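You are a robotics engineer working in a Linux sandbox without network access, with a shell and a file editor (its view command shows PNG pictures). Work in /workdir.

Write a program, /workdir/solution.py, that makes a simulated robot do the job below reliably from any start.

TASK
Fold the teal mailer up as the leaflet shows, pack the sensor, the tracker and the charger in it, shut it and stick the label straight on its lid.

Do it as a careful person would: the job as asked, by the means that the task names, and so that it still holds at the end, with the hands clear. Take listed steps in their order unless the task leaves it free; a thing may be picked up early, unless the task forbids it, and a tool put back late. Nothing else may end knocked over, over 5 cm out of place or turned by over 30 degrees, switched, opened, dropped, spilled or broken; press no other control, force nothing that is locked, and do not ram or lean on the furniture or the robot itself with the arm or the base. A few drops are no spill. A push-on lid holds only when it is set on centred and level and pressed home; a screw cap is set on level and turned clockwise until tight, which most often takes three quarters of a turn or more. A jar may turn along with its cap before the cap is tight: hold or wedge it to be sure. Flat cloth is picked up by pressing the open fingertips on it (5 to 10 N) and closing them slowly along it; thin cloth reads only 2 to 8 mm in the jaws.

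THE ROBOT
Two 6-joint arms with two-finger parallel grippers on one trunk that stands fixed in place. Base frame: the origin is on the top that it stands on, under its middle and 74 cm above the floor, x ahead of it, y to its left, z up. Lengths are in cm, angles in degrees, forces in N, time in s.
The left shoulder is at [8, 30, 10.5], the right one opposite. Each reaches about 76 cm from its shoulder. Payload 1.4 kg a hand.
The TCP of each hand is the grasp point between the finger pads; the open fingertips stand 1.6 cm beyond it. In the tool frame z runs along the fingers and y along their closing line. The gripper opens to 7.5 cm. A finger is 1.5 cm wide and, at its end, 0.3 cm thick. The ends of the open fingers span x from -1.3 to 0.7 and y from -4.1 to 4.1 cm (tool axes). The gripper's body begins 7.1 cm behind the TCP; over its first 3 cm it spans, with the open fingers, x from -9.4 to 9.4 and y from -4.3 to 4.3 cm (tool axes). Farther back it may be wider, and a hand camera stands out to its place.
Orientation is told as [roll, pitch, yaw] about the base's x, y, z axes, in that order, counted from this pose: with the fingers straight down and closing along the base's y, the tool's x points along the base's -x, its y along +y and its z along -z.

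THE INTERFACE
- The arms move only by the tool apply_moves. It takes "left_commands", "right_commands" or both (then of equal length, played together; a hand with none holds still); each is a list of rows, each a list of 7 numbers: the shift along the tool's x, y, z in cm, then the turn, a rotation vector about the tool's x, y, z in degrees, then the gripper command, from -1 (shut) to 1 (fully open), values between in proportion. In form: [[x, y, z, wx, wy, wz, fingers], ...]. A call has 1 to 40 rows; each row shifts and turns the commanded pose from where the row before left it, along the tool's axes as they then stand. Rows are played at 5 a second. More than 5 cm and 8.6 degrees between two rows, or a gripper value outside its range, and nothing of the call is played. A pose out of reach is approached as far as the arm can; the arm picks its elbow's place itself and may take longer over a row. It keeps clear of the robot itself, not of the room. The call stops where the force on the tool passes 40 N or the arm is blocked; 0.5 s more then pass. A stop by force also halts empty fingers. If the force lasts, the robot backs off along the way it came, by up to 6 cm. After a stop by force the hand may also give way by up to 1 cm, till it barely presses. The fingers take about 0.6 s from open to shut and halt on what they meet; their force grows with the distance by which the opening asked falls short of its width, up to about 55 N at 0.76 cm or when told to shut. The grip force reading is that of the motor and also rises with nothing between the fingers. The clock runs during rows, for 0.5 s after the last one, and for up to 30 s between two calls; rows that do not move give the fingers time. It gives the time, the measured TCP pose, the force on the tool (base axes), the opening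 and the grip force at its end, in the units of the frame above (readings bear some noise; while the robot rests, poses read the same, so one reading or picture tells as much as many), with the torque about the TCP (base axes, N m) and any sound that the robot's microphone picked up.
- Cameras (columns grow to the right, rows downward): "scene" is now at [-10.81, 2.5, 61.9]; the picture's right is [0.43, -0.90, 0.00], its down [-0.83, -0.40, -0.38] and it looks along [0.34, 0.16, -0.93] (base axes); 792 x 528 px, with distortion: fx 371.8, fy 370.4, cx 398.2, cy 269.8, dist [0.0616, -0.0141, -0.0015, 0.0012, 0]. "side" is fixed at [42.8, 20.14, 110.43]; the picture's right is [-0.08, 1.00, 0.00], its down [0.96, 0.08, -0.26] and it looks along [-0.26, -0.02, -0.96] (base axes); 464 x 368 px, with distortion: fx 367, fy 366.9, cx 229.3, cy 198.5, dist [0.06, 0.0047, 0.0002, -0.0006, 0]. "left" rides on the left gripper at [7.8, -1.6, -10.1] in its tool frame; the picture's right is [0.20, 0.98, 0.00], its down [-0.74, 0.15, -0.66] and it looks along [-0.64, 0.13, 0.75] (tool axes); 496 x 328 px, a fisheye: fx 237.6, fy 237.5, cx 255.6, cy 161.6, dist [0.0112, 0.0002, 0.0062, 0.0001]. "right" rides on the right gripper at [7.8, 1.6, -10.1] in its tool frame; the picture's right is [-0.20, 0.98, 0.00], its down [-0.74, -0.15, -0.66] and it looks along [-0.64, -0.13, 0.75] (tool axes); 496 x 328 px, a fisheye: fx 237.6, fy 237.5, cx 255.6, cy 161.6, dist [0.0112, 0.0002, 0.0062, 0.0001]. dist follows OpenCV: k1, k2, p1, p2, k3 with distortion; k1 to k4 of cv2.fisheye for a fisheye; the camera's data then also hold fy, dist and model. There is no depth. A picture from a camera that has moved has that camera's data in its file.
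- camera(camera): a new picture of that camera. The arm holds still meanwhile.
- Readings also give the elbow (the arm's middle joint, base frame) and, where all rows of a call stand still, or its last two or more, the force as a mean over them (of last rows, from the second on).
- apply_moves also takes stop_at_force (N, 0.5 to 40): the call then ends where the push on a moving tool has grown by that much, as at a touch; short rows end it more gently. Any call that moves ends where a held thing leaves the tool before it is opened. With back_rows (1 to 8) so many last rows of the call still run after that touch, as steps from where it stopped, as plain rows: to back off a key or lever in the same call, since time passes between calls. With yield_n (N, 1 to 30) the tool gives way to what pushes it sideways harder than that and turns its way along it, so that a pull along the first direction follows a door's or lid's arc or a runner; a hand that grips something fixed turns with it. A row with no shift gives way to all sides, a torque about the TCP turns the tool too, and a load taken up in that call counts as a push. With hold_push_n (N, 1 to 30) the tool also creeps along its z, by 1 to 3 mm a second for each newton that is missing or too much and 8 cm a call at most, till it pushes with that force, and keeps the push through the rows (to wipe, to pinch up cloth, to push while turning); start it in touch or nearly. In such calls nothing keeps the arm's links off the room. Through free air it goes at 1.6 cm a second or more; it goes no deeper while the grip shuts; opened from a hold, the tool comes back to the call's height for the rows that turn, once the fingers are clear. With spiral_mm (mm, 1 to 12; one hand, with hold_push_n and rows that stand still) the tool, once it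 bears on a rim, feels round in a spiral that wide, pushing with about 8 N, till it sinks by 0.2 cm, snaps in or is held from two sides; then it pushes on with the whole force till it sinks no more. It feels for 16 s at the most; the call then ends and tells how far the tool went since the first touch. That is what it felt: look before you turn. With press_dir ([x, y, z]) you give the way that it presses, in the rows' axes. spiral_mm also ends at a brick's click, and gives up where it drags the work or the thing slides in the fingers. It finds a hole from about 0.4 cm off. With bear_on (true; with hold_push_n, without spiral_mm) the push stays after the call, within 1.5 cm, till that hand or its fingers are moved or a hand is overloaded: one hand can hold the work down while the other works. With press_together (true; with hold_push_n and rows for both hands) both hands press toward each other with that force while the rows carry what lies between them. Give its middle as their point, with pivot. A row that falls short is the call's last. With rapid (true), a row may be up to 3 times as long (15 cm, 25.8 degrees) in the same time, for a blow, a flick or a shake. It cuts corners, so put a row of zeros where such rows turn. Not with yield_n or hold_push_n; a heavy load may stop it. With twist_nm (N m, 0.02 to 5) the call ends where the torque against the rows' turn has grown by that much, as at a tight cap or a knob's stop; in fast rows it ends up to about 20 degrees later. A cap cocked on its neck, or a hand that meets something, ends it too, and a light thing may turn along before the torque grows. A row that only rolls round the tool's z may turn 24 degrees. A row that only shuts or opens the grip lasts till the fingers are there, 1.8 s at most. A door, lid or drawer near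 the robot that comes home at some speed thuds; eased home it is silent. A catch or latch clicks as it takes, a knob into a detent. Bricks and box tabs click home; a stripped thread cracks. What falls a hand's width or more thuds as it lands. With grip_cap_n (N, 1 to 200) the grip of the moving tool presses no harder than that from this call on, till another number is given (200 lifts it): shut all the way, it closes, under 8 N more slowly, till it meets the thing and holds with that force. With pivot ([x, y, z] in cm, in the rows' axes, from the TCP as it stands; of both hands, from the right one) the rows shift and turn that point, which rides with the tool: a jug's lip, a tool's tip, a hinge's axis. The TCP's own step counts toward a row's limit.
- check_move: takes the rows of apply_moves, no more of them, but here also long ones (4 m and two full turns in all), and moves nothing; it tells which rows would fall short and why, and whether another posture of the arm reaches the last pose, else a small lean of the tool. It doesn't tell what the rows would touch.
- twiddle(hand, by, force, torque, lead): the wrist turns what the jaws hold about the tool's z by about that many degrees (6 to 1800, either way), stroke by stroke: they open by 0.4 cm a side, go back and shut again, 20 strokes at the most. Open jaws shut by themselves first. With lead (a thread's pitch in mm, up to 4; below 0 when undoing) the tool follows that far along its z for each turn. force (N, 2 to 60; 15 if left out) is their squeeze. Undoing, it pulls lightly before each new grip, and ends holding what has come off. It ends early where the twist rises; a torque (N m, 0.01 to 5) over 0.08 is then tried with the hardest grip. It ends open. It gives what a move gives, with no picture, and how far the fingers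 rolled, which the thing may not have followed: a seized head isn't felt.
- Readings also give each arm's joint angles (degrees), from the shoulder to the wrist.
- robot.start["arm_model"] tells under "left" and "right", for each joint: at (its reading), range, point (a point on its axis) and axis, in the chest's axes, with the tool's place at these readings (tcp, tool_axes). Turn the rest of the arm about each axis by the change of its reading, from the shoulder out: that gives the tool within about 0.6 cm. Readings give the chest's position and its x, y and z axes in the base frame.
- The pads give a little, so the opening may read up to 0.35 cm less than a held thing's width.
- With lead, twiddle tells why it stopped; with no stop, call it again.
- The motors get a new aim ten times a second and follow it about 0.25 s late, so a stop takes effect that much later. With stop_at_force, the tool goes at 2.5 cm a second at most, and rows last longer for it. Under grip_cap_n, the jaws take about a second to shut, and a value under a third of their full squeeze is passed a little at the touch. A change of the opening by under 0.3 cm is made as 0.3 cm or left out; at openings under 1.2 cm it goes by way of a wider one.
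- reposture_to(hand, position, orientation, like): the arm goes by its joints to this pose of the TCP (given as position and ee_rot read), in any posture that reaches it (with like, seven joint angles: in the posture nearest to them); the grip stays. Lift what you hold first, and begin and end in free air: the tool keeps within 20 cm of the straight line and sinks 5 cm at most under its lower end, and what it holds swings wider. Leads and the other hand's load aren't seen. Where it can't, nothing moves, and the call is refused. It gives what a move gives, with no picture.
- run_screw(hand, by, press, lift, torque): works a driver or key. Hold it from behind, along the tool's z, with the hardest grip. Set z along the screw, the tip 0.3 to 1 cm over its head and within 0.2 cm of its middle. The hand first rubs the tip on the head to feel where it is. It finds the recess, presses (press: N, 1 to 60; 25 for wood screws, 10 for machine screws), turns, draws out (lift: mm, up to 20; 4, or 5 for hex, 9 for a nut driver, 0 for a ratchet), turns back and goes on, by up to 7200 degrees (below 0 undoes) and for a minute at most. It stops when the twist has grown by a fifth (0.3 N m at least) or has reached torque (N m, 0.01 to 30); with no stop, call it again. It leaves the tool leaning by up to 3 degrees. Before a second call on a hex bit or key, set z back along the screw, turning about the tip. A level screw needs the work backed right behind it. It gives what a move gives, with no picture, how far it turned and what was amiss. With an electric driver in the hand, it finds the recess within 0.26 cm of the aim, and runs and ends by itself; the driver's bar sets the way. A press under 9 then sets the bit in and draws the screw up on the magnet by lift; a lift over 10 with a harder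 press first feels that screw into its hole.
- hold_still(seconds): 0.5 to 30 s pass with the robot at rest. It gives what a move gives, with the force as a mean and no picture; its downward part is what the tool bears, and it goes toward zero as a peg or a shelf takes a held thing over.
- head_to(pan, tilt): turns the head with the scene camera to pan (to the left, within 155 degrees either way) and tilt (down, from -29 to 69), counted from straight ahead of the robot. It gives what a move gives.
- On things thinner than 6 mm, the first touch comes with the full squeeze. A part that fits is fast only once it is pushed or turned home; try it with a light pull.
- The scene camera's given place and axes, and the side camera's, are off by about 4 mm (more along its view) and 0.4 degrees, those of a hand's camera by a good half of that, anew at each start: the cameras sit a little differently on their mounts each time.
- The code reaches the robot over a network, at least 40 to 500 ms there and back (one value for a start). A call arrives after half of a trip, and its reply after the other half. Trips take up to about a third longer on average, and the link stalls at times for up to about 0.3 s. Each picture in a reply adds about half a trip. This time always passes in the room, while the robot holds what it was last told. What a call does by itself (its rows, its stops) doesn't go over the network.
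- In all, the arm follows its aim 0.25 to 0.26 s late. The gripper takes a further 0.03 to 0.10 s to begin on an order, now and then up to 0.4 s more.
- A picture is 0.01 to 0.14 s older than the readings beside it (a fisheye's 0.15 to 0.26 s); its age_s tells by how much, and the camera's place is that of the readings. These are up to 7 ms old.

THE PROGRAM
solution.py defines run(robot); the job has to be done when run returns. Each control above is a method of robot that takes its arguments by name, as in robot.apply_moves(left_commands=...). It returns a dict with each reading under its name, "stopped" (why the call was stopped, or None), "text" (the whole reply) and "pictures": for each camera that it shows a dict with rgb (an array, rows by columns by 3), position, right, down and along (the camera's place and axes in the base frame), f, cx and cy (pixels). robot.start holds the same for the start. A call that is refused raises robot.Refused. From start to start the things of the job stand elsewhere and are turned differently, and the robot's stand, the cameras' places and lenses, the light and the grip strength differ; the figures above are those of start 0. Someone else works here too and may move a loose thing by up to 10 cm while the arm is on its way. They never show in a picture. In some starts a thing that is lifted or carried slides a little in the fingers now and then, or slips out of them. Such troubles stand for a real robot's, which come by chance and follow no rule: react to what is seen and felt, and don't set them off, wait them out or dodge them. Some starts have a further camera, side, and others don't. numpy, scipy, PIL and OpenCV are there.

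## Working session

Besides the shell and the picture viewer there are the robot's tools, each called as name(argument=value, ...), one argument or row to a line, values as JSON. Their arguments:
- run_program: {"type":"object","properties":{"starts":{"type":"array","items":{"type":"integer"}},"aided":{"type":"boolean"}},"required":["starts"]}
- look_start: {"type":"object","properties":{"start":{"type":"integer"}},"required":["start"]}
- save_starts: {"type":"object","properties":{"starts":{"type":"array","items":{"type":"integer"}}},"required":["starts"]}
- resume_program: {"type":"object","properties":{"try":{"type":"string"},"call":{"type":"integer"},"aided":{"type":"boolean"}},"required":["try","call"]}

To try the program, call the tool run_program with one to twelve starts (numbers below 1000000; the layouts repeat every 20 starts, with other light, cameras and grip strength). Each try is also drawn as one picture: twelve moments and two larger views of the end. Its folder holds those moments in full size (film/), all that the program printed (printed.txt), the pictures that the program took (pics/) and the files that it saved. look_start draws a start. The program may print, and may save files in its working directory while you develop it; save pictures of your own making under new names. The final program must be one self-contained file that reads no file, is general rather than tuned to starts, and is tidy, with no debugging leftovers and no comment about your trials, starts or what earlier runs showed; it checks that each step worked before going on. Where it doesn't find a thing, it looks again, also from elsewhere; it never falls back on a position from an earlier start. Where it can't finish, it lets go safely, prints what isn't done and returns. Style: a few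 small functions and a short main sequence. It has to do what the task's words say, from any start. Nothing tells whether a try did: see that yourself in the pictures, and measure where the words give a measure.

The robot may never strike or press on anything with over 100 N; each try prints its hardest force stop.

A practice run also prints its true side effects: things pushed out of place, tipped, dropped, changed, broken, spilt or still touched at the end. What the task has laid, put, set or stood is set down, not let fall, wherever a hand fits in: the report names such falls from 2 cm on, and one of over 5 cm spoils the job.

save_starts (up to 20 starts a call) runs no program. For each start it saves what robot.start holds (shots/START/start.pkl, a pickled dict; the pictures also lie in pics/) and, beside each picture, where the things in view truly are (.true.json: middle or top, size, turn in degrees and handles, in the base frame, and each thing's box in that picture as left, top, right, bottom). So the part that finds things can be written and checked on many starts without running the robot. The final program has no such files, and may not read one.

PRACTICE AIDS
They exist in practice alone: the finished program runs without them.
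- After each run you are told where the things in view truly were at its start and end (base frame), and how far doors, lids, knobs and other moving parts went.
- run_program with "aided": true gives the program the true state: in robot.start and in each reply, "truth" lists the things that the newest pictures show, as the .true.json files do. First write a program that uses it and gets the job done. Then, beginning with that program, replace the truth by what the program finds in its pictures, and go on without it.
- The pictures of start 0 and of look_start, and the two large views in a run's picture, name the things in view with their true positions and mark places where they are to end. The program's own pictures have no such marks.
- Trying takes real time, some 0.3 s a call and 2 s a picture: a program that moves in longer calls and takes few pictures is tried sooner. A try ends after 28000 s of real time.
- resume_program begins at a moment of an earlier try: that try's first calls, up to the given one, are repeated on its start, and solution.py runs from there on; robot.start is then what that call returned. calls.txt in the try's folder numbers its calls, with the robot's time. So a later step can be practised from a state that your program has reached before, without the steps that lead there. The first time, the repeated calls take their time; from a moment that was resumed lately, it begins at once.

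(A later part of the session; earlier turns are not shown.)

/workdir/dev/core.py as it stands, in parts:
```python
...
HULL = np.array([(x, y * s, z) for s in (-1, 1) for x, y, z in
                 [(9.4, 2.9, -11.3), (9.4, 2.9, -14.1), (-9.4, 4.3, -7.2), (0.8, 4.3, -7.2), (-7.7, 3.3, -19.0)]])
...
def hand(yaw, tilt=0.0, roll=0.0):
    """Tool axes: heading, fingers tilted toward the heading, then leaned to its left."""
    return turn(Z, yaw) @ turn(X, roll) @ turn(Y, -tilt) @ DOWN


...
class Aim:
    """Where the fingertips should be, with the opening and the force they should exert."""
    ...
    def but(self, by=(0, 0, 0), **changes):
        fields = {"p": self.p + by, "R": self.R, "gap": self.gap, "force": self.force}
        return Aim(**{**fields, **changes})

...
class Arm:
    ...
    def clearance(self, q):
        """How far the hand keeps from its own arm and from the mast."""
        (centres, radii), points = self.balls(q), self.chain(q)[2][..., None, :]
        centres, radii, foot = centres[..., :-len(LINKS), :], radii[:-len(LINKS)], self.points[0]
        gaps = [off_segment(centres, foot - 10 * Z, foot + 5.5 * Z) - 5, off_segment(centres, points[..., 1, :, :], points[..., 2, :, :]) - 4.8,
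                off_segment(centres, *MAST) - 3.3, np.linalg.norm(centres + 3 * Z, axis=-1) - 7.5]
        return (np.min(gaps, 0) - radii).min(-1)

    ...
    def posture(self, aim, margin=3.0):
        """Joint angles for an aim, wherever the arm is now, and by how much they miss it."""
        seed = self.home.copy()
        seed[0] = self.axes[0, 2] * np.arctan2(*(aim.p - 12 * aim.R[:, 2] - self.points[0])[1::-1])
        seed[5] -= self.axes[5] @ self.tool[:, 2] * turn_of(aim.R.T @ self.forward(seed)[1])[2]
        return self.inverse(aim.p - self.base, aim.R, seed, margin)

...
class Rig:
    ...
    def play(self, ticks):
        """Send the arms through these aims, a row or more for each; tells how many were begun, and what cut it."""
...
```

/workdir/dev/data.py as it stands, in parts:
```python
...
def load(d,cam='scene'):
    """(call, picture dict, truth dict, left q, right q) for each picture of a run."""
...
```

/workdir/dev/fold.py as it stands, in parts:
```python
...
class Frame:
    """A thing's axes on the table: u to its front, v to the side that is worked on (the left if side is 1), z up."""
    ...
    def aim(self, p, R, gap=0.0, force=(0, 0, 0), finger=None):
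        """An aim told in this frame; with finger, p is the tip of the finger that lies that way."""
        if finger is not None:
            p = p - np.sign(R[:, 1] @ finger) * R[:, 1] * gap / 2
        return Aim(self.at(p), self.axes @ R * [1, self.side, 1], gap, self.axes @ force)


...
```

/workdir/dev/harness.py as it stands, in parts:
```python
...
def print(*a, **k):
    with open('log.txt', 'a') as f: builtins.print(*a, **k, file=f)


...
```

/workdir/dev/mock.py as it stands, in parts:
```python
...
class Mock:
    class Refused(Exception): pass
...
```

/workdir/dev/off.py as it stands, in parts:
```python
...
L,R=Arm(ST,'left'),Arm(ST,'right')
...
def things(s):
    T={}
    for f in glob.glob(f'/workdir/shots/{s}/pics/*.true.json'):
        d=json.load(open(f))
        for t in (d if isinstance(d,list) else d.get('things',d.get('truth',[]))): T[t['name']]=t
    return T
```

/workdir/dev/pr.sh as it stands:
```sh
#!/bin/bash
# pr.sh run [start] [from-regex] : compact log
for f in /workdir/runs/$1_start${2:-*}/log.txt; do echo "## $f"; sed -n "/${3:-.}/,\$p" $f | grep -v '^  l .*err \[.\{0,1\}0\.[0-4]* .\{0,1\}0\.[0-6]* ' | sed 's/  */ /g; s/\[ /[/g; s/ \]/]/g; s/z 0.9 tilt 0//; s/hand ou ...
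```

View /workdir/runs/043_start5/film.png

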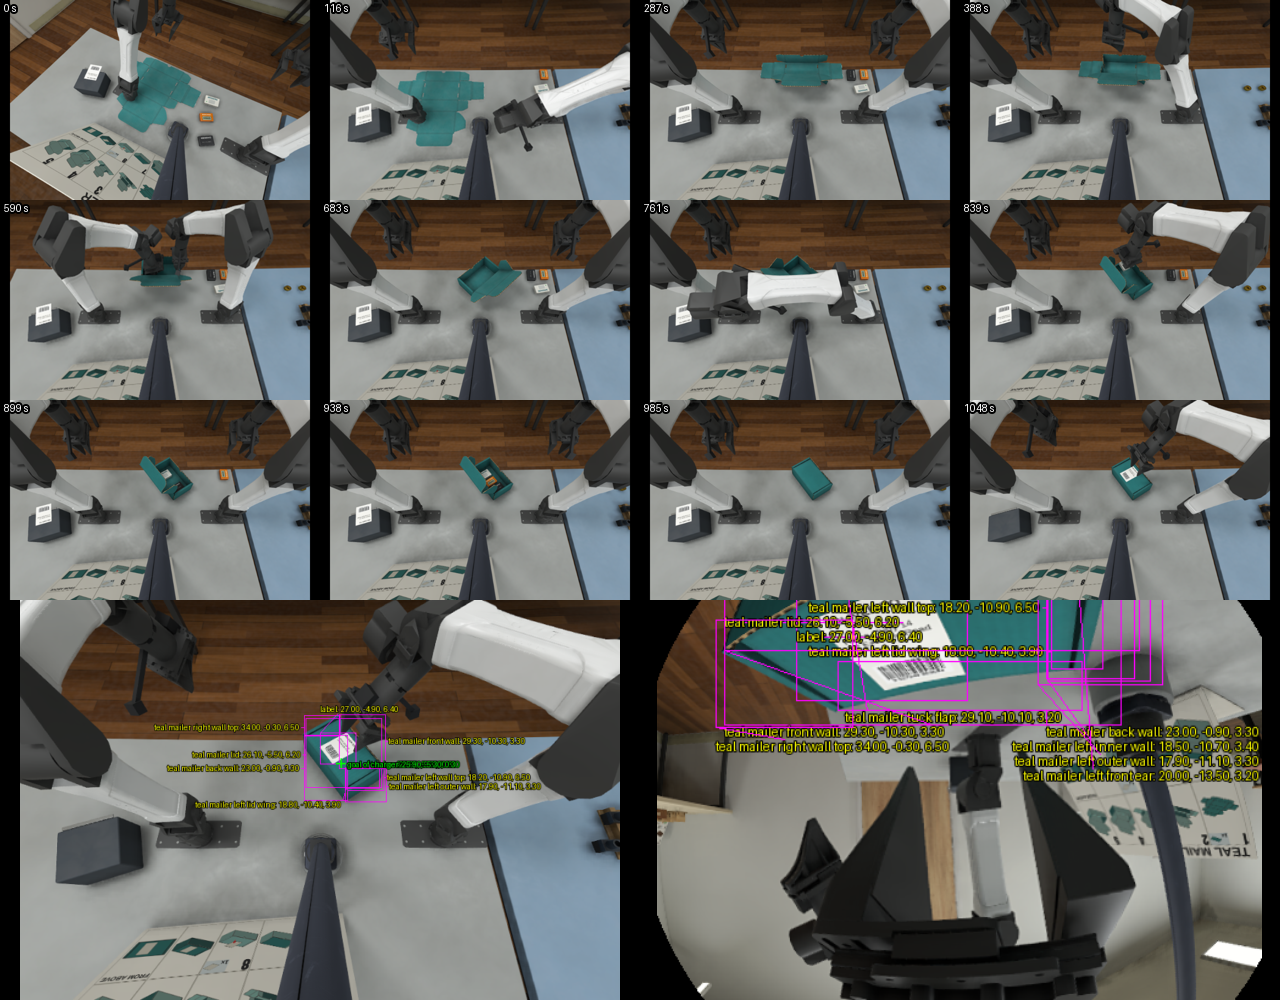

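```bash
cd /workdir/dev
./pr.sh 043 14 '== 1.3' | cut -c1-190 | grep -v pinch | head -60; ./pr.sh 043 19 '== 1.2' | cut -c1-170 | head -20; ./pr.sh 043 11 | cut -c1-170 | head -60
```

```text
## /workdir/runs/043_start14/log.txt
== 1.3 the charger lies in the way call 76 t 131.4 cpu 22
 79 140.6 r aim [26.7 8.5 0.3] err [1.1 0.2 0.2] [-0. -1. 0.] F [-6. -8. 2.] w 4.46
 92 161.9 l aim [3.3 2.3 3.9] is [0.6 3.9 3.3] rot 11 F [4. -0. -1.] w 0.0
 angle 152.0 r 5.7
 L 97 179.1 [3.8, 1.0] [27. 16.9 17.6] err [-0. -0.1 -0.4] front -2/-0 fe+ -2/0 fe- -3/-0
 AGAIN 2 the front wall does not stand
 l 99 185.7 [0.8] [27. 16.9 17.7] err [-0. -0.1 -0.3]
 107 196.4 l aim [1.6 2.7 4.1] is [1.9 3.3 3.7] rot 2 F [10. 0. 8.] w 0.0
 angle 140.0 r 4.9
 108 197.2 l aim [1.2 2.5 3.7] is [1.7 3.3 3.4] rot 2 F [12. 1. 12.] w 0.0
 angle 145.0 r 4.9
 109 198.1 l aim [1.1 2.3 3.6] is [1.4 3.3 3.2] rot 3 F [12. 2. 13.] w 0.0
 angle 148.0 r 5.0
 L 114 215.4 [1.0] [26.9 16.9 17.6] err [0. -0.1 -0.4] front 90/88 fe+ -12/-13 fe- -13/-13
== 2.1 the front wall does not stand call 115 t 217.0 cpu 28
grip right -3 [0. 0.5 -0.87] 7 7
 l 117 222.1 [1.1] [26.9 16.9 17.7] err [0. -0.1 -0.3]
 L 122 237.6 [2.1] [30.2 -2. -100.3] err [-0.2 -0.2 -0.3] front 90/88 fe+ -6/-13 fe- -10/-13
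 134 260.7 l aim [0.2 0.3 5.] is [-2.3 0.5 2.7] rot 7 F [-14. -8. 12.] w 0.0
 angle 148.0 r 3.9
 135 261.5 l aim [0.9 0.7 4.7] is [-2.1 0.5 2.3] rot 8 F [-16. -8. 18.] w 0.0
 angle 155.0 r 4.0
 136 262.3 l aim [1.1 1. 4.9] is [-1.9 0.5 2.1] rot 9 F [-16. -7. 18.] w 0.0
 angle 159.0 r 4.1
 137 263.1 l aim [1.1 1.2 5.] is [-1.8 0.5 1.9] rot 9 F [-14. -8. 18.] w 0.0
 angle 161.0 r 4.0
 L 142 280.6 [2.5] [29.8 -2.5 -99.3] err [-0.2 -0.1 -0.3] front 86/84 fe+ -7/-13 fe- -8/-13 back 83/81 lid -40/-38 be+ -35/-15? be- -20/-15
== 2.2 the back wall does not stand call 143 t 282.5 cpu 32
grip right 0 [0. 0.17 -0.98] 6 6
 L 150 301.5 [2.8, 0.9] [32.4 -0.3 -1.7] err [-0.2 -0.1 0.3] front 89/88? fe+ -13/-13 fe- -14/-13 back 82/76? lid -46/-38? be+ -16/-11? be- -21/-13
 157 325.5 l aim [28.3 6.2 4.2] err [1.1 -0.2 -0.4] [-1. 0. 2.] F [3. -5. 1.] w 0.2
 T 158 box [33. -0.2 -3.] z 0.2 tilt 0 back 91 lid -41 be+ 154 fe- -13 be- -13
 165 358.5 l aim [37. 5.9 4.2] err [0.6 -0.3 0.2] [-1. 1. -0.] F [-7. 4. -1.] w 0.2
 T 166 box [33.1 -0.1 -3.] z 0.2 tilt 0 front 90 back 81 fe+ 158 be+ 92 fe- -13 be- -13
 L 172 381.5 [1.3] [32.9 -0.2 -3.1] err [-0.1 -0.1 -0.1] front 89/88? fe+ 98/95? fe- -15/-13 back 86/81? lid -48/-41? be+ 94/92? be- -25/-13
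== 3.1 an ear does not stay in call 173 t 383.2 cpu 37
grip right 0 [0. 0.17 -0.98] 1 1
 L 180 397.8 [1.6] [32.4 0.2 -0.7] err [-0.2 -0.1 0.3] front 89/88? fe+ 100/95? fe- -14/-13 back 85/77? lid -52/-40? be+ 95/92? be- -26/-13
 187 421.6 r aim [28. -6.1 4.2] err [0.6 -0.3 0.3] [-2. -1. -1.] F [3. 3. 0.] w 0.2
 T 188 box [32.9 0.3 0.] z 0.6 tilt 1 back 88 lid -41 outer+ -2 inner+ 2 fe+ 95 be+ 92 be- 154
 195 454.7 r aim [36.7 -6.2 4.2] err [0.5 -0.3 0.9] [-1. -0. 0.] F [-6. -5. -2.] w 0.2
 T 196 box [32.9 0.2 0.] z 0.3 tilt 1 front 92 back 81 fe+ 95 be+ 92 fe- 157 be- 93
 L 202 477.8 [1.9] [32.8 0.1 0.3] err [-0.2 -0.1 0.3] front 89/88? fe+ 98/95? fe- 98/94? back 89/81? lid -52/-41? be+ 97/92 be- 95/93
== 3.2 an ear does not stay in call 203 t 479.6 cpu 41
grip right 0 [0. 0.17 -0.98] 1 1
 L 210 494.2 [2.3] [32.5 0. -0.5] err [-0.1 -0.1 -0.5] front 89/88? fe+ 98/95? fe- 98/94 back 85/76? lid -51/-39? be+ 97/92? be- 95/93
 ! 231 524.5 stopped: stopped in row 5 (left hand): the held thing left the tool; the commanded pose is now the 
 ! 233 528.3 stopped: stopped in row 6 (left hand): the held thing left the tool; the commanded pose is now the 
 234 529.3 l aim [-1.9 9.5 2.4] is [-1.4 9.7 2.4] rot 3 F [1. 3. 22.] w 0.82
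 T 235 box [31.9 0.4 2.] z 0.2 tilt 0 front 88 back 80 outer+ 90 top+ 57 inner+ 122 fe+ 90 be+ 90 fe- 94 be- 93
 239 535.0 l aim [-1.9 9.5 2.4] is [-2.3 9.8 2.8] rot 1 F [3. 2. 29.] w 0.89
 T 240 box [32. 0.4 2.] z 0.2 tilt 0 front 88 back 81 outer+ 90 top+ 60 inner+ 120 fe+ 90 be+ 90 fe- 94 be- 93
 244 540.8 l aim [-1.9 9.5 2.4] is [-3. 9.8 0.7] rot 3 F [0. 0. 14.] w 1.02
 T 245 box [32. 0.5 2.] z 0.2 tilt 0 front 88 back 81 outer+ 90 top+ 60 inner+ 120 fe+ 90 be+ 90 fe- 94 be- 93
 249 547.4 l aim [-1.9 9.5 2.4] is [-2.7 10. 3.1] rot 1 F [2. 0. 30.] w 0.86
 T 250 box [32.3 0.5 0.] z 0.2 tilt 0 front 88 back 81 outer+ 90 top+ 60 inner+ 120 fe+ 90 be+ 90 fe- 94 be- 93
 ! 254 553.1 stopped: stopped in row 8 (left hand): the held thing left the tool; the commanded pose is now the 
 255 553.9 l aim [-1.9 9.5 2.4] is [-2.9 10. 0.1] rot 3 F [-1. 0. 4.] w 0.92
 T 256 box [32.4 0.5 0.] z 0.2 tilt 0 front 88 back 81 outer+ 90 top+ 60 inner+ 120 fe+ 90 be+ 90 fe- 94 be- 93
## /workdir/runs/043_start19/log.txt
== 1.2 the tracker lies in the way call 58 t 124.3 cpu 17
 F 59 charger scene [7.6 -10.3 85.5] err [-0.1 -0.3 -0.5]  
 F 63 charger right None true [7.7, -10.0, 0.9] 86.0  
 68 147.6 charger r aim [7.6 -10.3 0.5] err [-0. 0.8 0.4] [1. 0. -0.] F [1. -0. 3.] w 1.73
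Starting this step again: the charger is not in the fingers.
 AGAIN 2 the charger lies in the way
 F 73 charger scene None true [6.2, -9.2, 3.3] -98.0 z 3.3 tilt 90 
 F 75 charger right None true [6.2, -9.2, 3.3] -98.0 z 3.3 tilt 90 
 F 77 charger right None true [6.2, -9.2, 3.3] -98.0 z 3.3 tilt 90 
 F 79 charger right None true [6.2, -9.2, 3.3] -98.0 z 3.3 tilt 90 
Starting this step again: the charger is not to be seen.
 AGAIN 3 the charger lies in the way
 F 82 charger scene None true [6.2, -9.2, 3.3] -98.0 z 3.3 tilt 90 
 F 84 charger right None true [6.2, -9.2, 3.3] -98.0 z 3.3 tilt 90 
 F 86 charger right None true [6.2, -9.2, 3.3] -98.0 z 3.3 tilt 90 
 F 88 charger right None true [6.2, -9.2, 3.3] -98.0 z 3.3 tilt 90 
Starting this step again: the charger is not to be seen.
 AGAIN 4 the charger lies in the way
 F 91 charger scene None true [6.2, -9.2, 3.3] -98.0 z 3.3 tilt 90 
## /workdir/runs/043_start11/log.txt
[26.06 8.84 1.42 -0.17 0.04 -0.03 -0.14 -0.16 0.31] [-0.42 0.07 -0.12 -5.16 0.07 -2.66] [-0.09 -0.2 -0.02 0.95 2. 3.94] 0.8586891160553217
== 1.0 survey call 18 t 24.8 cpu 6
 F 19 sensor scene [24.8 -21.3 87.9] err [0.1 -0.2 -0.1]  
 F 22 sensor right [24.8 -21.3 89.2] err [0.1 -0.2 1.2]  
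 26 38.6 sensor r aim [24.8 -21.3 0.5] err [-0. -0. 0.1] [0. 0. -1.] F [1. 2. 4.] w 4.39
 34 56.8 down r aim [21.3 -32. 0.5] err [-0.6 0.1 0.2] [0. 1. -1.] F [-2. 2. 11.] w 4.39
 F 38 sensor scene [21. -32.3 97.7] err [-0. -0.2 -0.3]  
== 1.1 the sensor lies in the way call 39 t 68.5 cpu 12
 F 40 tracker scene [13.5 -20.1 118.4] err [0.1 -0.3 0.4]  
 F 46 tracker right [13.5 -19.9 119.1] err [0.1 -0.1 1.1]  
 ! 48 79.4 right (row 1: meet the robot's body; short by 0.3 cm and 1.0 degrees)
   (+5 more)
 54 85.1 tracker r aim [13.5 -19.9 0.5] err [-0.3 -1.1 1.1] [-2. 0. 1.] F [3. 3. 20.] w 0.0
Starting this step again: the tracker is not in the fingers.
 AGAIN 2 the tracker lies in the way
 F 59 tracker scene [13.2 -20.5 118.8] err [0. -0.3 0.8]  
 F 63 tracker right [13.2 -20.2 119.4] err [0. -0. 1.4]  
 ! 64 103.8 right (row 2: meet the robot's body; short by 1.5 cm and 0.0 degrees)
   (+2 more)
Starting this step again: the hand does not get over the tracker.
 ? IK right 0.4 [67. -15. 121. 87. 89. -44.]
 ! 67 106.2 right (row 1: meet the robot's body; short by 1.1 cm and 2.0 degrees)
 ? IK right 0.4 [67. -15. 121. 87. 89. -44.]
 AGAIN 3 the tracker lies in the way
 F 71 tracker scene [13.3 -20.5 119.] err [0.1 -0.3 1.]  
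 F 77 tracker right [13.1 -20.3 118.9] err [-0.1 -0.1 0.9]  
 82 128.4 tracker r aim [13.1 -20.3 0.5] err [-0.6 -0.1 -0.1] [-0. 2. -0.] F [-2. 3. 4.] w 1.62
Starting this step again: the tracker is not in the fingers.
 AGAIN 4 the tracker lies in the way
 F 87 tracker scene [19.7 -15.2 121.4] err [0.1 -0.3 -0.6] z 0.9 tilt 180 
 F 90 tracker right [19.8 -14.9 121.1] err [0.2 0. -0.9] z 0.9 tilt 180 
 93 152.3 tracker r aim [19.8 -14.9 0.5] err [0.1 0. -0.1] [-0. 0. -0.] F [0. 0. 4.] w 3.91
 99 165.6 down r aim [29.8 -35. 0.5] err [-0.5 -0. -0.2] [0. 1. -0.] F [-0. 1. 8.] w 3.91
 F 103 tracker scene [29.9 -35.2 -1.2] err [0.3 -0.3 -2.2] z 0.9 tilt 180 
== 1.2 the tracker lies in the way call 104 t 174.1 cpu 28
 F 105 charger scene [1.5 -14.5 86.3] err [0.2 -0.1 -0.7]  
 F 109 charger right [1.6 -14.3 90.6] err [0.3 0.1 3.6]  
 113 191.2 charger r aim [1.6 -14.3 0.5] err [-0.2 -0.2 0.4] [-0. 0. -0.] F [1. 1. 9.] w 4.52
 120 205.2 down r aim [29.8 -28. 0.5] err [-0.4 -0. -0.2] [0. 1. 0.] F [-2. 2. 5.] w 4.48
 F 124 charger scene [30.1 -28.1 -1.8] err [-0. -0.2 -0.8]  
== 1.3 the charger lies in the way call 125 t 213.0 cpu 33
 128 221.6 r aim [25.5 8. 0.3] err [-0.2 -0.6 0.2] [-0. 1. 1.] F [-2. -9. 4.] w 4.48
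 ? IK left 0.5 [0. 44. 73. 81. 43. -82.]
 ? IK left 0.3 [8. 27. 95. 81. 52. -75.]
 141 243.1 l aim [2.3 2.3 4.6] is [1.7 3.4 3.2] rot 5 F [3. 0. 1.] w 0.0
 angle 147.0 r 4.8
 142 243.9 l aim [1.8 2. 4.3] is [0.4 3.7 2.8] rot 7 F [3. 1. 2.] w 0.0
 angle 157.0 r 5.7
 ? IK left 1.7 [1. 20. 89. 81. 43. -76.]
 ? IK left 0.7 [-8. 5. 94. 71. 89. -8.]
 L 147 260.3 [5.1, 0.8] [26.9 15. 4.3] err [0.1 -0.2 0.3] front -2/-0 fe+ -1/0 fe- -3/0?
 AGAIN 2 the front wall does not stand
 ? IK left 0.5 [0. 44. 72. 81. 43. -82.]
 ? IK left 0.3 [8. 27. 95. 81. 52. -75.]
 157 276.9 l aim [2.2 2.3 4.6] is [1.5 3.5 3.1] rot 5 F [4. 1. 1.] w 0.0
 angle 149.0 r 4.8
 ? IK left 1.7 [1. 20. 89. 81. 43. -76.]
 ? IK left 0.7 [-8. 5. 94. 71. 89. -8.]
 L 162 293.0 [5.2, 0.9] [27. 15. 4.2] err [0.2 -0.3 0.2] front -2/0 fe+ -1/0 fe- -3/0?
```

```bash
cd /workdir/dev; cat off.py; cat kinjob.py; python3 - <<'E'
import pickle,numpy as np
for s in (0,5,11,19):
    d=pickle.load(open(f'../shots/{s}/start.pkl','rb'))
    print(s,np.round(d['arm_model']['right']['point'][0],2),np.round(d['arm_model']['right']['point'][1],2),d['chest position'],d['arm_model']['right']['range'])
E
```

```text
import pickle,sys,json,glob
sys.path.insert(0,'/workdir/dev')
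from core import *
from fold import *
np.set_printoptions(precision=2,suppress=True,linewidth=200)
ST=pickle.load(open('/workdir/shots/11/start.pkl','rb'))
L,R=Arm(ST,'left'),Arm(ST,'right')
def ik(arm,aim):
    q,e=arm.posture(aim); return np.degrees(q).round().astype(int),round(e,2)
def things(s):
    T={}
    for f in glob.glob(f'/workdir/shots/{s}/pics/*.true.json'):
        d=json.load(open(f))
        for t in (d if isinstance(d,list) else d.get('things',d.get('truth',[]))): T[t['name']]=t
    return T
"""Kinematics-only stand-in: reports reach, joint margins and clearances of a step."""
from off import *
import core, job as jb, steps, lid, pack, label, main, builtins
from find import SIZES
class Fake:
    start=ST; n=0
class KJ(jb.Job):
    carrying=False
    def travel(s,*a,**k):
        s.mode='T'; s.ob=cKDTree(s.obstacles()); super().travel(*a,**k); s.mode=''
    mode=''
    def __init__(s,box,folds=None,things=None):
        super().__init__(Fake()); s.edge=34; s.box=box; s.folds=dict(folds or {}); s.things=things or {}; s.reset(); s.aside(); s.reset(); s.look()
    def reset(s): s.w={}; s.t=0
    def wait(s,t): s.t+=int(5*t)
    def look(s): pass
    def glimpse(s,loose): return s.box,{}
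    def find(s,name): return s.things[name]
    def plan(s,*a,**k):
        class P:
            def hide_dark(s): pass
        return P()
    def allows(s,*a): return True
    def compare_thing(s,*a): pass
    def compare_held(s,*a): pass
    def mark(s,k,v):
        if v<s.w.get(k,(1e9,))[0]: s.w[k]=(v,s.t)
    def play(s,ticks,**o):
        for tick in ticks:
            s.t+=1
            for arm,aim in tick.items():
                arm.worst=0; arm.command(aim); arm.q=arm.goal-arm.zero-arm.sag(arm.goal); arm.gap=aim.gap or (4 if s.carrying else .2); n=arm.name[0]
                d=np.degrees(arm.goal); lim=np.degrees(arm.limits); m=np.minimum(d-lim[:,0],lim[:,1]-d)
                s.mark(n+'miss',-arm.worst); s.mark(n+'clr',arm.clearance(arm.goal))
                for j in range(6): s.mark(f'{n}J{j+1}',m[j])
                c,r=arm.balls(arm.goal,aim.gap); B=list(range(14))
                if s.mode: s.mark(n+'Tob',(s.ob.query(c[:-8])[0]-r[:-8]).min())
                s.mark(n+'z',(c[B,2]-r[B]).min())
                if s.t%3==0: s.mark(n+'ob',(np.linalg.norm(c[B,None]-s.obstacles(),axis=2)-r[B,None]).min())
            (c,r),(c2,r2)=s.left.balls(s.left.goal),s.right.balls(s.right.goal); B=list(range(14))
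            s.mark('arms',(np.linalg.norm(c[B,None]-c2[B],axis=2)-r[B,None]-r2[B]).min())
        s.clicks=2
        return len(ticks),None
    def report(s,tag=''):
        lim={'miss':-.15,'clr':1.0,'z':0.3,'ob':0.0,'Tob':2.0,'rms':4}
        print(tag,s.t,*[f'{k}={v:.1f}@{t}' for k,(v,t) in s.w.items() if v<lim.get(k[1:],2.5)]); s.reset()
CUR=[None]
for m in (steps,lid,pack,label,jb): m.truth=m.show=m.local=lambda *a,**k:None
for m in (steps,label,lid): m.close_on_card=lambda j,a,p:j.move({a:p},8,rest=3); m.print=lambda *a,**k:None
pack.choose_grip,pack.find_label=label.choose_grip,label.find_label
pack.find_thing=lambda name,plan:None
label.find_thing=lambda name,plan:CUR[0].box.__class__(*CUR[0].box.at((0,1.8,0))[:2],CUR[0].box.yaw)
label.find_held_label=lambda plan,tip,yaw,slope:(1.4,0,yaw)
_park=pack.park
def park(job,name): _park(job,name); job.things[name]=pack.parking(job,name)
pack.park=park
BOXED={'front':90,'back':90,'lid':-40,**{(n,s):90 for n in HALF_PANELS for s in (1,-1)},'tuck':75}
def layout(s):
    T=things(s); m=T['teal mailer']
    j=KJ(Frame(*m['centre'][:2],wrapped(m['yaw']-90)),{},{n:Frame(*T[n]['centre'][:2],T[n]['yaw']-90*(n=='label')) for n in SIZES}); CUR[0]=j
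    return j
if __name__=='__main__':
    for s in map(int,sys.argv[1:]):
        j=layout(s); print('## layout',s)
        for step,_ in main.STEPS[1:]:
            j.carrying=step.__name__ in ('clear_table','pack')
            try: step(j); j.report('  '+step.__name__)
            except Stuck as e: print('  STUCK',step.__name__,e); break
0 [  6.   -30.    -4.09] [  8.   -29.98   0.  ] [0.01, -0.01, 10.5] [[-148.0, 173.0], [-88.0, 118.0], [0.0, 0.0], [2.0, 175.0], [-88.0, 88.0], [2.0, 178.0], [-118.0, 118.0]]
5 [  6.   -30.    -4.09] [  8.   -29.98   0.  ] [-0.02, 0.01, 10.49] [[-148.0, 173.0], [-88.0, 118.0], [0.0, 0.0], [2.0, 175.0], [-88.0, 88.0], [2.0, 178.0], [-118.0, 118.0]]
11 [  6.   -30.    -4.09] [  8.   -29.98   0.  ] [-0.0, -0.01, 10.49] [[-148.0, 173.0], [-88.0, 118.0], [0.0, 0.0], [2.0, 175.0], [-88.0, 88.0], [2.0, 178.0], [-118.0, 118.0]]
19 [  6.   -30.    -4.09] [  8.   -29.98   0.  ] [-0.0, 0.01, 10.51] [[-148.0, 173.0], [-88.0, 118.0], [0.0, 0.0], [2.0, 175.0], [-88.0, 88.0], [2.0, 178.0], [-118.0, 118.0]]
```

```bash
cd /workdir/dev; cat > g5.py <<'E'
from off import *
import itertools,pickle
out={}
for s in range(20):
    T=things(s)
    for n in ('sensor','tracker','charger'):
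        f=Frame(*T[n]['centre'][:2],T[n]['yaw'])
        def room(g):
            a=f.aim((0,0,.5),hand(*g),7.5); w=9
            for b in (a,a.but(by=7*Z)):
                q,m=R.posture(b)
                if m>.1 or (b.p+HULL@b.R.T)[:,2].min()<.7: return -9
                w=min(w,R.clearance(q))
            return w
        best=max((room((k+fl,t,0)),k+fl,t) for k in (0,) for fl in (0,180) for t in (20,10,0,-10,30))
        if best[0]>3.5: continue
        row=[]
        for sk in ((0,),(12,-12),(22,-22),(30,-30)):
            for rolls in ((0,),(10,-10)):
                b=max((room((k+fl,t,r)),k+fl,t,r) for k in sk for fl in (0,180) for t in (20,10,0,-10,-20,30,40) for r in rolls)
                row.append('%4.1f(%d,%d,%d)'%b)
        print(s,n[:3],np.round(T[n]['centre'][:2]),round(T[n]['yaw']),*row,flush=True)
E
time python3 g5.py
```

```text
0 cha [  8. -13.] 76  2.7(0,-10,0)  2.5(0,-20,10)  3.8(-12,-10,0)  3.7(-12,-20,10)  4.8(-22,-10,0)  4.5(-22,0,-10)  5.7(-30,-10,0)  5.1(-30,10,-10)
1 tra [ 13. -17.] 92  2.0(0,-20,0)  3.2(0,-20,10)  2.4(12,-20,0)  4.1(12,-20,10)  3.0(22,-20,0)  4.7(22,-10,10)  3.6(30,-10,0)  4.6(30,-20,10)
1 cha [  6. -15.] 102  0.3(0,-10,0)  0.9(0,-10,10)  0.6(-12,-10,0)  1.7(12,-10,10)  1.3(-22,-10,0)  1.7(22,0,10)  2.0(-30,-10,0)  2.9(30,0,10)
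2 tra [ 14. -18.] 56  2.0(0,-20,0)  2.6(0,-20,-10)  2.6(-12,-20,0)  3.7(-12,-20,-10)  3.3(-22,-20,0)  4.7(-22,-20,-10)  3.9(-30,-20,0)  5.6(-30,-20,-10)
2 cha [  2. -13.] 132 -0.2(0,10,0)  0.2(0,20,10)  1.6(12,30,0)  2.6(12,30,10)  3.1(22,30,0)  3.5(22,40,10)  3.2(30,30,0)  3.1(30,10,-10)
3 tra [ 12. -13.] 77  3.4(0,-20,0)  4.0(0,-20,10)  4.7(-12,-20,0)  4.8(-12,-10,-10)  5.4(-22,-20,0)  5.6(-22,-10,-10)  6.1(-30,-20,0)  6.2(-30,-10,-10)
3 cha [  2. -14.] 102  0.6(0,0,0)  0.5(0,0,-10)  0.3(12,0,0)  1.3(-12,10,-10)  1.0(-22,30,0)  2.2(-22,20,-10)  2.6(-30,30,0)  3.4(-30,30,-10)
4 tra [ 14. -14.] 80  3.9(0,-20,0)  4.2(0,-20,10)  4.1(-12,-20,0)  4.5(12,-10,10)  4.6(-22,-20,0)  5.3(-22,-20,-10)  5.2(-30,-20,0)  6.1(-30,-20,-10)
4 cha [ 4. -9.] 90  0.4(0,30,0)  0.7(0,30,-10)  1.3(-12,40,0)  1.5(-12,30,10)  1.7(-22,40,0)  2.8(-22,40,10)  1.4(-30,40,0)  2.8(-30,40,10)
5 cha [  3. -13.] 123  0.2(0,0,0)  0.8(0,10,10)  0.9(12,10,0)  1.9(12,20,10)  2.9(22,30,0)  3.5(22,30,10)  3.1(30,30,0)  3.6(30,40,10)
6 cha [  4. -13.] 77  1.1(0,10,0)  1.5(0,20,-10)  2.8(-12,30,0)  2.9(-12,40,-10)  3.1(-22,20,0)  3.9(-22,0,10)  3.7(-30,10,0)  4.9(-30,0,10)
7 tra [ 15. -15.] 79  3.6(0,-20,0)  4.1(0,-20,10)  4.0(12,-20,0)  4.9(12,-20,10)  4.0(-22,-20,0)  5.5(22,-10,10)  4.5(30,-10,0)  6.3(30,-10,10)
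7 cha [  1. -12.] 131 -0.7(0,10,0)  0.5(0,20,10)  1.6(12,30,0)  1.8(12,40,10)  3.4(22,40,0)  2.9(22,30,-10)  3.2(30,40,0)  3.5(30,30,-10)
8 tra [ 14. -15.] 48  4.3(0,-20,0)  5.2(0,-20,-10)  5.3(-12,-20,0)  6.5(-12,-20,-10)  6.1(-22,-20,0)  7.6(-22,-20,-10)  6.8(-30,-20,0)  8.0(-30,-20,-10)
9 cha [  3. -14.] 117 -0.1(0,0,0)  0.8(0,0,10)  0.3(12,0,0)  0.8(12,10,10)  1.0(22,30,0)  1.9(22,30,10)  2.2(30,30,0)  3.0(30,30,10)
10 cha [  4. -11.] 114  0.2(0,10,0)  0.5(0,10,10)  0.5(12,10,0)  1.8(12,20,10)  2.5(22,30,0)  3.5(22,30,10)  3.9(30,40,0)  4.2(30,40,10)
11 tra [ 13. -20.] 118  2.0(0,-20,0)  3.3(0,-20,10)  1.5(12,-20,0)  3.1(-12,-20,10)  0.8(22,-20,0)  2.4(-22,-20,10)  0.8(210,-20,0)  1.8(210,-20,-10)
11 cha [  1. -14.] 87  0.8(0,10,0)  2.2(0,10,-10)  2.6(-12,30,0)  3.1(-12,30,-10)  2.9(-22,20,0)  3.0(-22,30,-10)  2.8(-30,20,0)  3.1(-30,10,10)
12 tra [ 13. -16.] 87  2.2(0,-20,0)  3.2(0,-20,10)  2.5(12,-20,0)  4.0(12,-20,10)  3.0(22,-20,0)  4.3(22,-10,10)  3.5(30,-20,0)  5.2(30,-10,10)
12 cha [  3. -10.] 64  2.5(0,40,0)  3.7(0,40,10)  2.6(168,-10,0)  3.6(-12,40,10)  3.4(158,-20,0)  3.6(-22,40,10)  3.2(150,-20,0)  3.5(-30,30,10)
13 cha [  5. -14.] 108  0.1(0,0,0)  1.0(0,0,10)  0.7(12,0,0)  1.6(12,0,10)  1.3(22,0,0)  2.6(22,10,10)  2.5(30,30,0)  3.5(30,20,10)
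14 cha [  8. -15.] 119  1.4(0,-10,0)  2.4(0,-10,10)  2.1(12,0,0)  3.5(12,0,10)  2.8(22,0,0)  3.7(22,10,10)  2.5(30,0,0)  3.5(30,10,10)
15 cha [ 7. -8.] 101  1.0(0,30,0)  1.6(0,20,10)  2.4(12,30,0)  3.2(12,30,10)  3.6(22,40,0)  3.6(22,40,10)  3.6(30,40,0)  3.6(30,40,10)
17 cha [  4. -15.] 74  1.3(0,0,0)  1.6(0,10,-10)  2.9(-12,10,0)  2.7(-12,20,-10)  3.8(-22,0,0)  3.6(-22,-10,10)  4.4(-30,-10,0)  4.5(-30,-20,10)
18 cha [  3. -14.] 69  2.4(0,30,0)  3.1(0,30,-10)  3.1(-12,20,0)  3.5(-12,0,10)  3.5(-22,10,0)  4.7(-22,-10,10)  4.2(-30,0,0)  4.5(-30,-20,10)
19 cha [  8. -10.] 86  0.9(0,10,0)  1.9(0,0,10)  2.1(-12,10,0)  3.6(-12,0,10)  3.4(-22,10,0)  4.3(-22,-10,10)  4.0(-30,30,0)  5.0(-30,0,10)
real	0m28.156s
user	0m26.064s
sys	0m0.201s
```

```bash
cd /workdir/dev; cat > g6.py <<'E'
from off import *
def room(aims):
    w=9
    for b in aims:
        q,m=R.posture(b)
        if m>.1 or (b.p+HULL@b.R.T)[:,2].min()<.7: return -9
        w=min(w,R.clearance(q))
    return w
xs=(10,13,16,19,22,25)
print('y\\x',xs)
for y in (-8,-11,-14,-17,-20):
    row=[]
    for x in xs:
        row.append(min(max(room([a,a.but(by=7*Z)]) for fl in (0,180) for t in (20,10,0,-10,-20) for a in [Aim((x,y,.5),hand(yaw+fl,t))]) for yaw in range(0,180,20)))
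    print(y,np.round(row,1))
for s in range(20):
    T=things(s)
    for n in ('tracker','charger'):
        p=np.r_[T[n]['centre'][:2],1.8]
        if p[0]>15: continue
        sh=np.array([24,-14,1.8])-p; sh*=min(1,16/np.linalg.norm(sh))
        b=max((room([a,a.but(by=5*Z),a.but(by=sh/2),a.but(by=sh)]),yaw,t) for yaw in range(0,360,15) for t in (0,15,-15) for a in [Aim(p,hand(yaw,t))])
        print(s,n[:3],p[:2].round(),'%.1f(%d,%d)'%b,end=' | ')
    print()
E
time python3 g6.py
```

```text
y\x (10, 13, 16, 19, 22, 25)
-8 [2.3 4.1 6.8 7.8 8.5 9. ]
-11 [1.4 4.1 5.5 6.3 7.1 8.3]
-14 [2.  3.2 4.4 5.1 6.1 7.3]
-17 [0.9 1.8 3.1 4.1 5.2 6.3]
-20 [-1.3 -0.2  1.3  3.   4.3  5.5]
0 cha [  8. -13.] 6.6(30,-15) | 
1 tra [ 13. -17.] 5.3(15,-15) | 1 cha [  6. -15.] 4.6(45,-15) | 
2 tra [ 14. -18.] 4.7(15,-15) | 2 cha [  2. -13.] 4.3(15,-15) | 
3 tra [ 12. -13.] 7.6(15,-15) | 3 cha [  2. -14.] 4.2(15,-15) | 
4 tra [ 14. -14.] 8.1(15,-15) | 4 cha [ 4. -9.] 2.9(15,-15) | 
5 tra [14. -9.] 9.0(330,-15) | 5 cha [  3. -13.] 4.7(15,-15) | 
6 tra [13. -9.] 8.7(330,-15) | 6 cha [  4. -13.] 4.7(15,-15) | 
7 tra [ 15. -15.] 7.3(15,-15) | 7 cha [  1. -12.] 3.9(0,-15) | 
8 tra [ 14. -15.] 7.1(15,-15) | 8 cha [13. -0.] 6.3(0,-15) | 
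9 cha [  3. -14.] 4.7(30,-15) | 
10 tra [ 14. -10.] 9.0(345,-15) | 10 cha [  4. -11.] 4.3(0,-15) | 
11 tra [ 13. -20.] 3.2(15,-15) | 11 cha [  1. -14.] 4.3(30,-15) | 
12 tra [ 13. -16.] 5.6(15,-15) | 12 cha [  3. -10.] 3.7(0,-15) | 
13 cha [  5. -14.] 5.6(30,-15) | 
14 cha [  8. -15.] 5.3(30,-15) | 
15 cha [ 7. -8.] 3.8(15,-15) | 
16 cha [  7. -10.] 4.8(15,-15) | 
17 tra [ 12. -10.] 8.3(15,-15) | 17 cha [  4. -15.] 4.7(45,-15) | 
18 cha [  3. -14.] 4.8(30,-15) | 
19 cha [  8. -10.] 5.5(15,-15) | 
real	0m23.337s
user	0m21.967s
sys	0m0.260s
```

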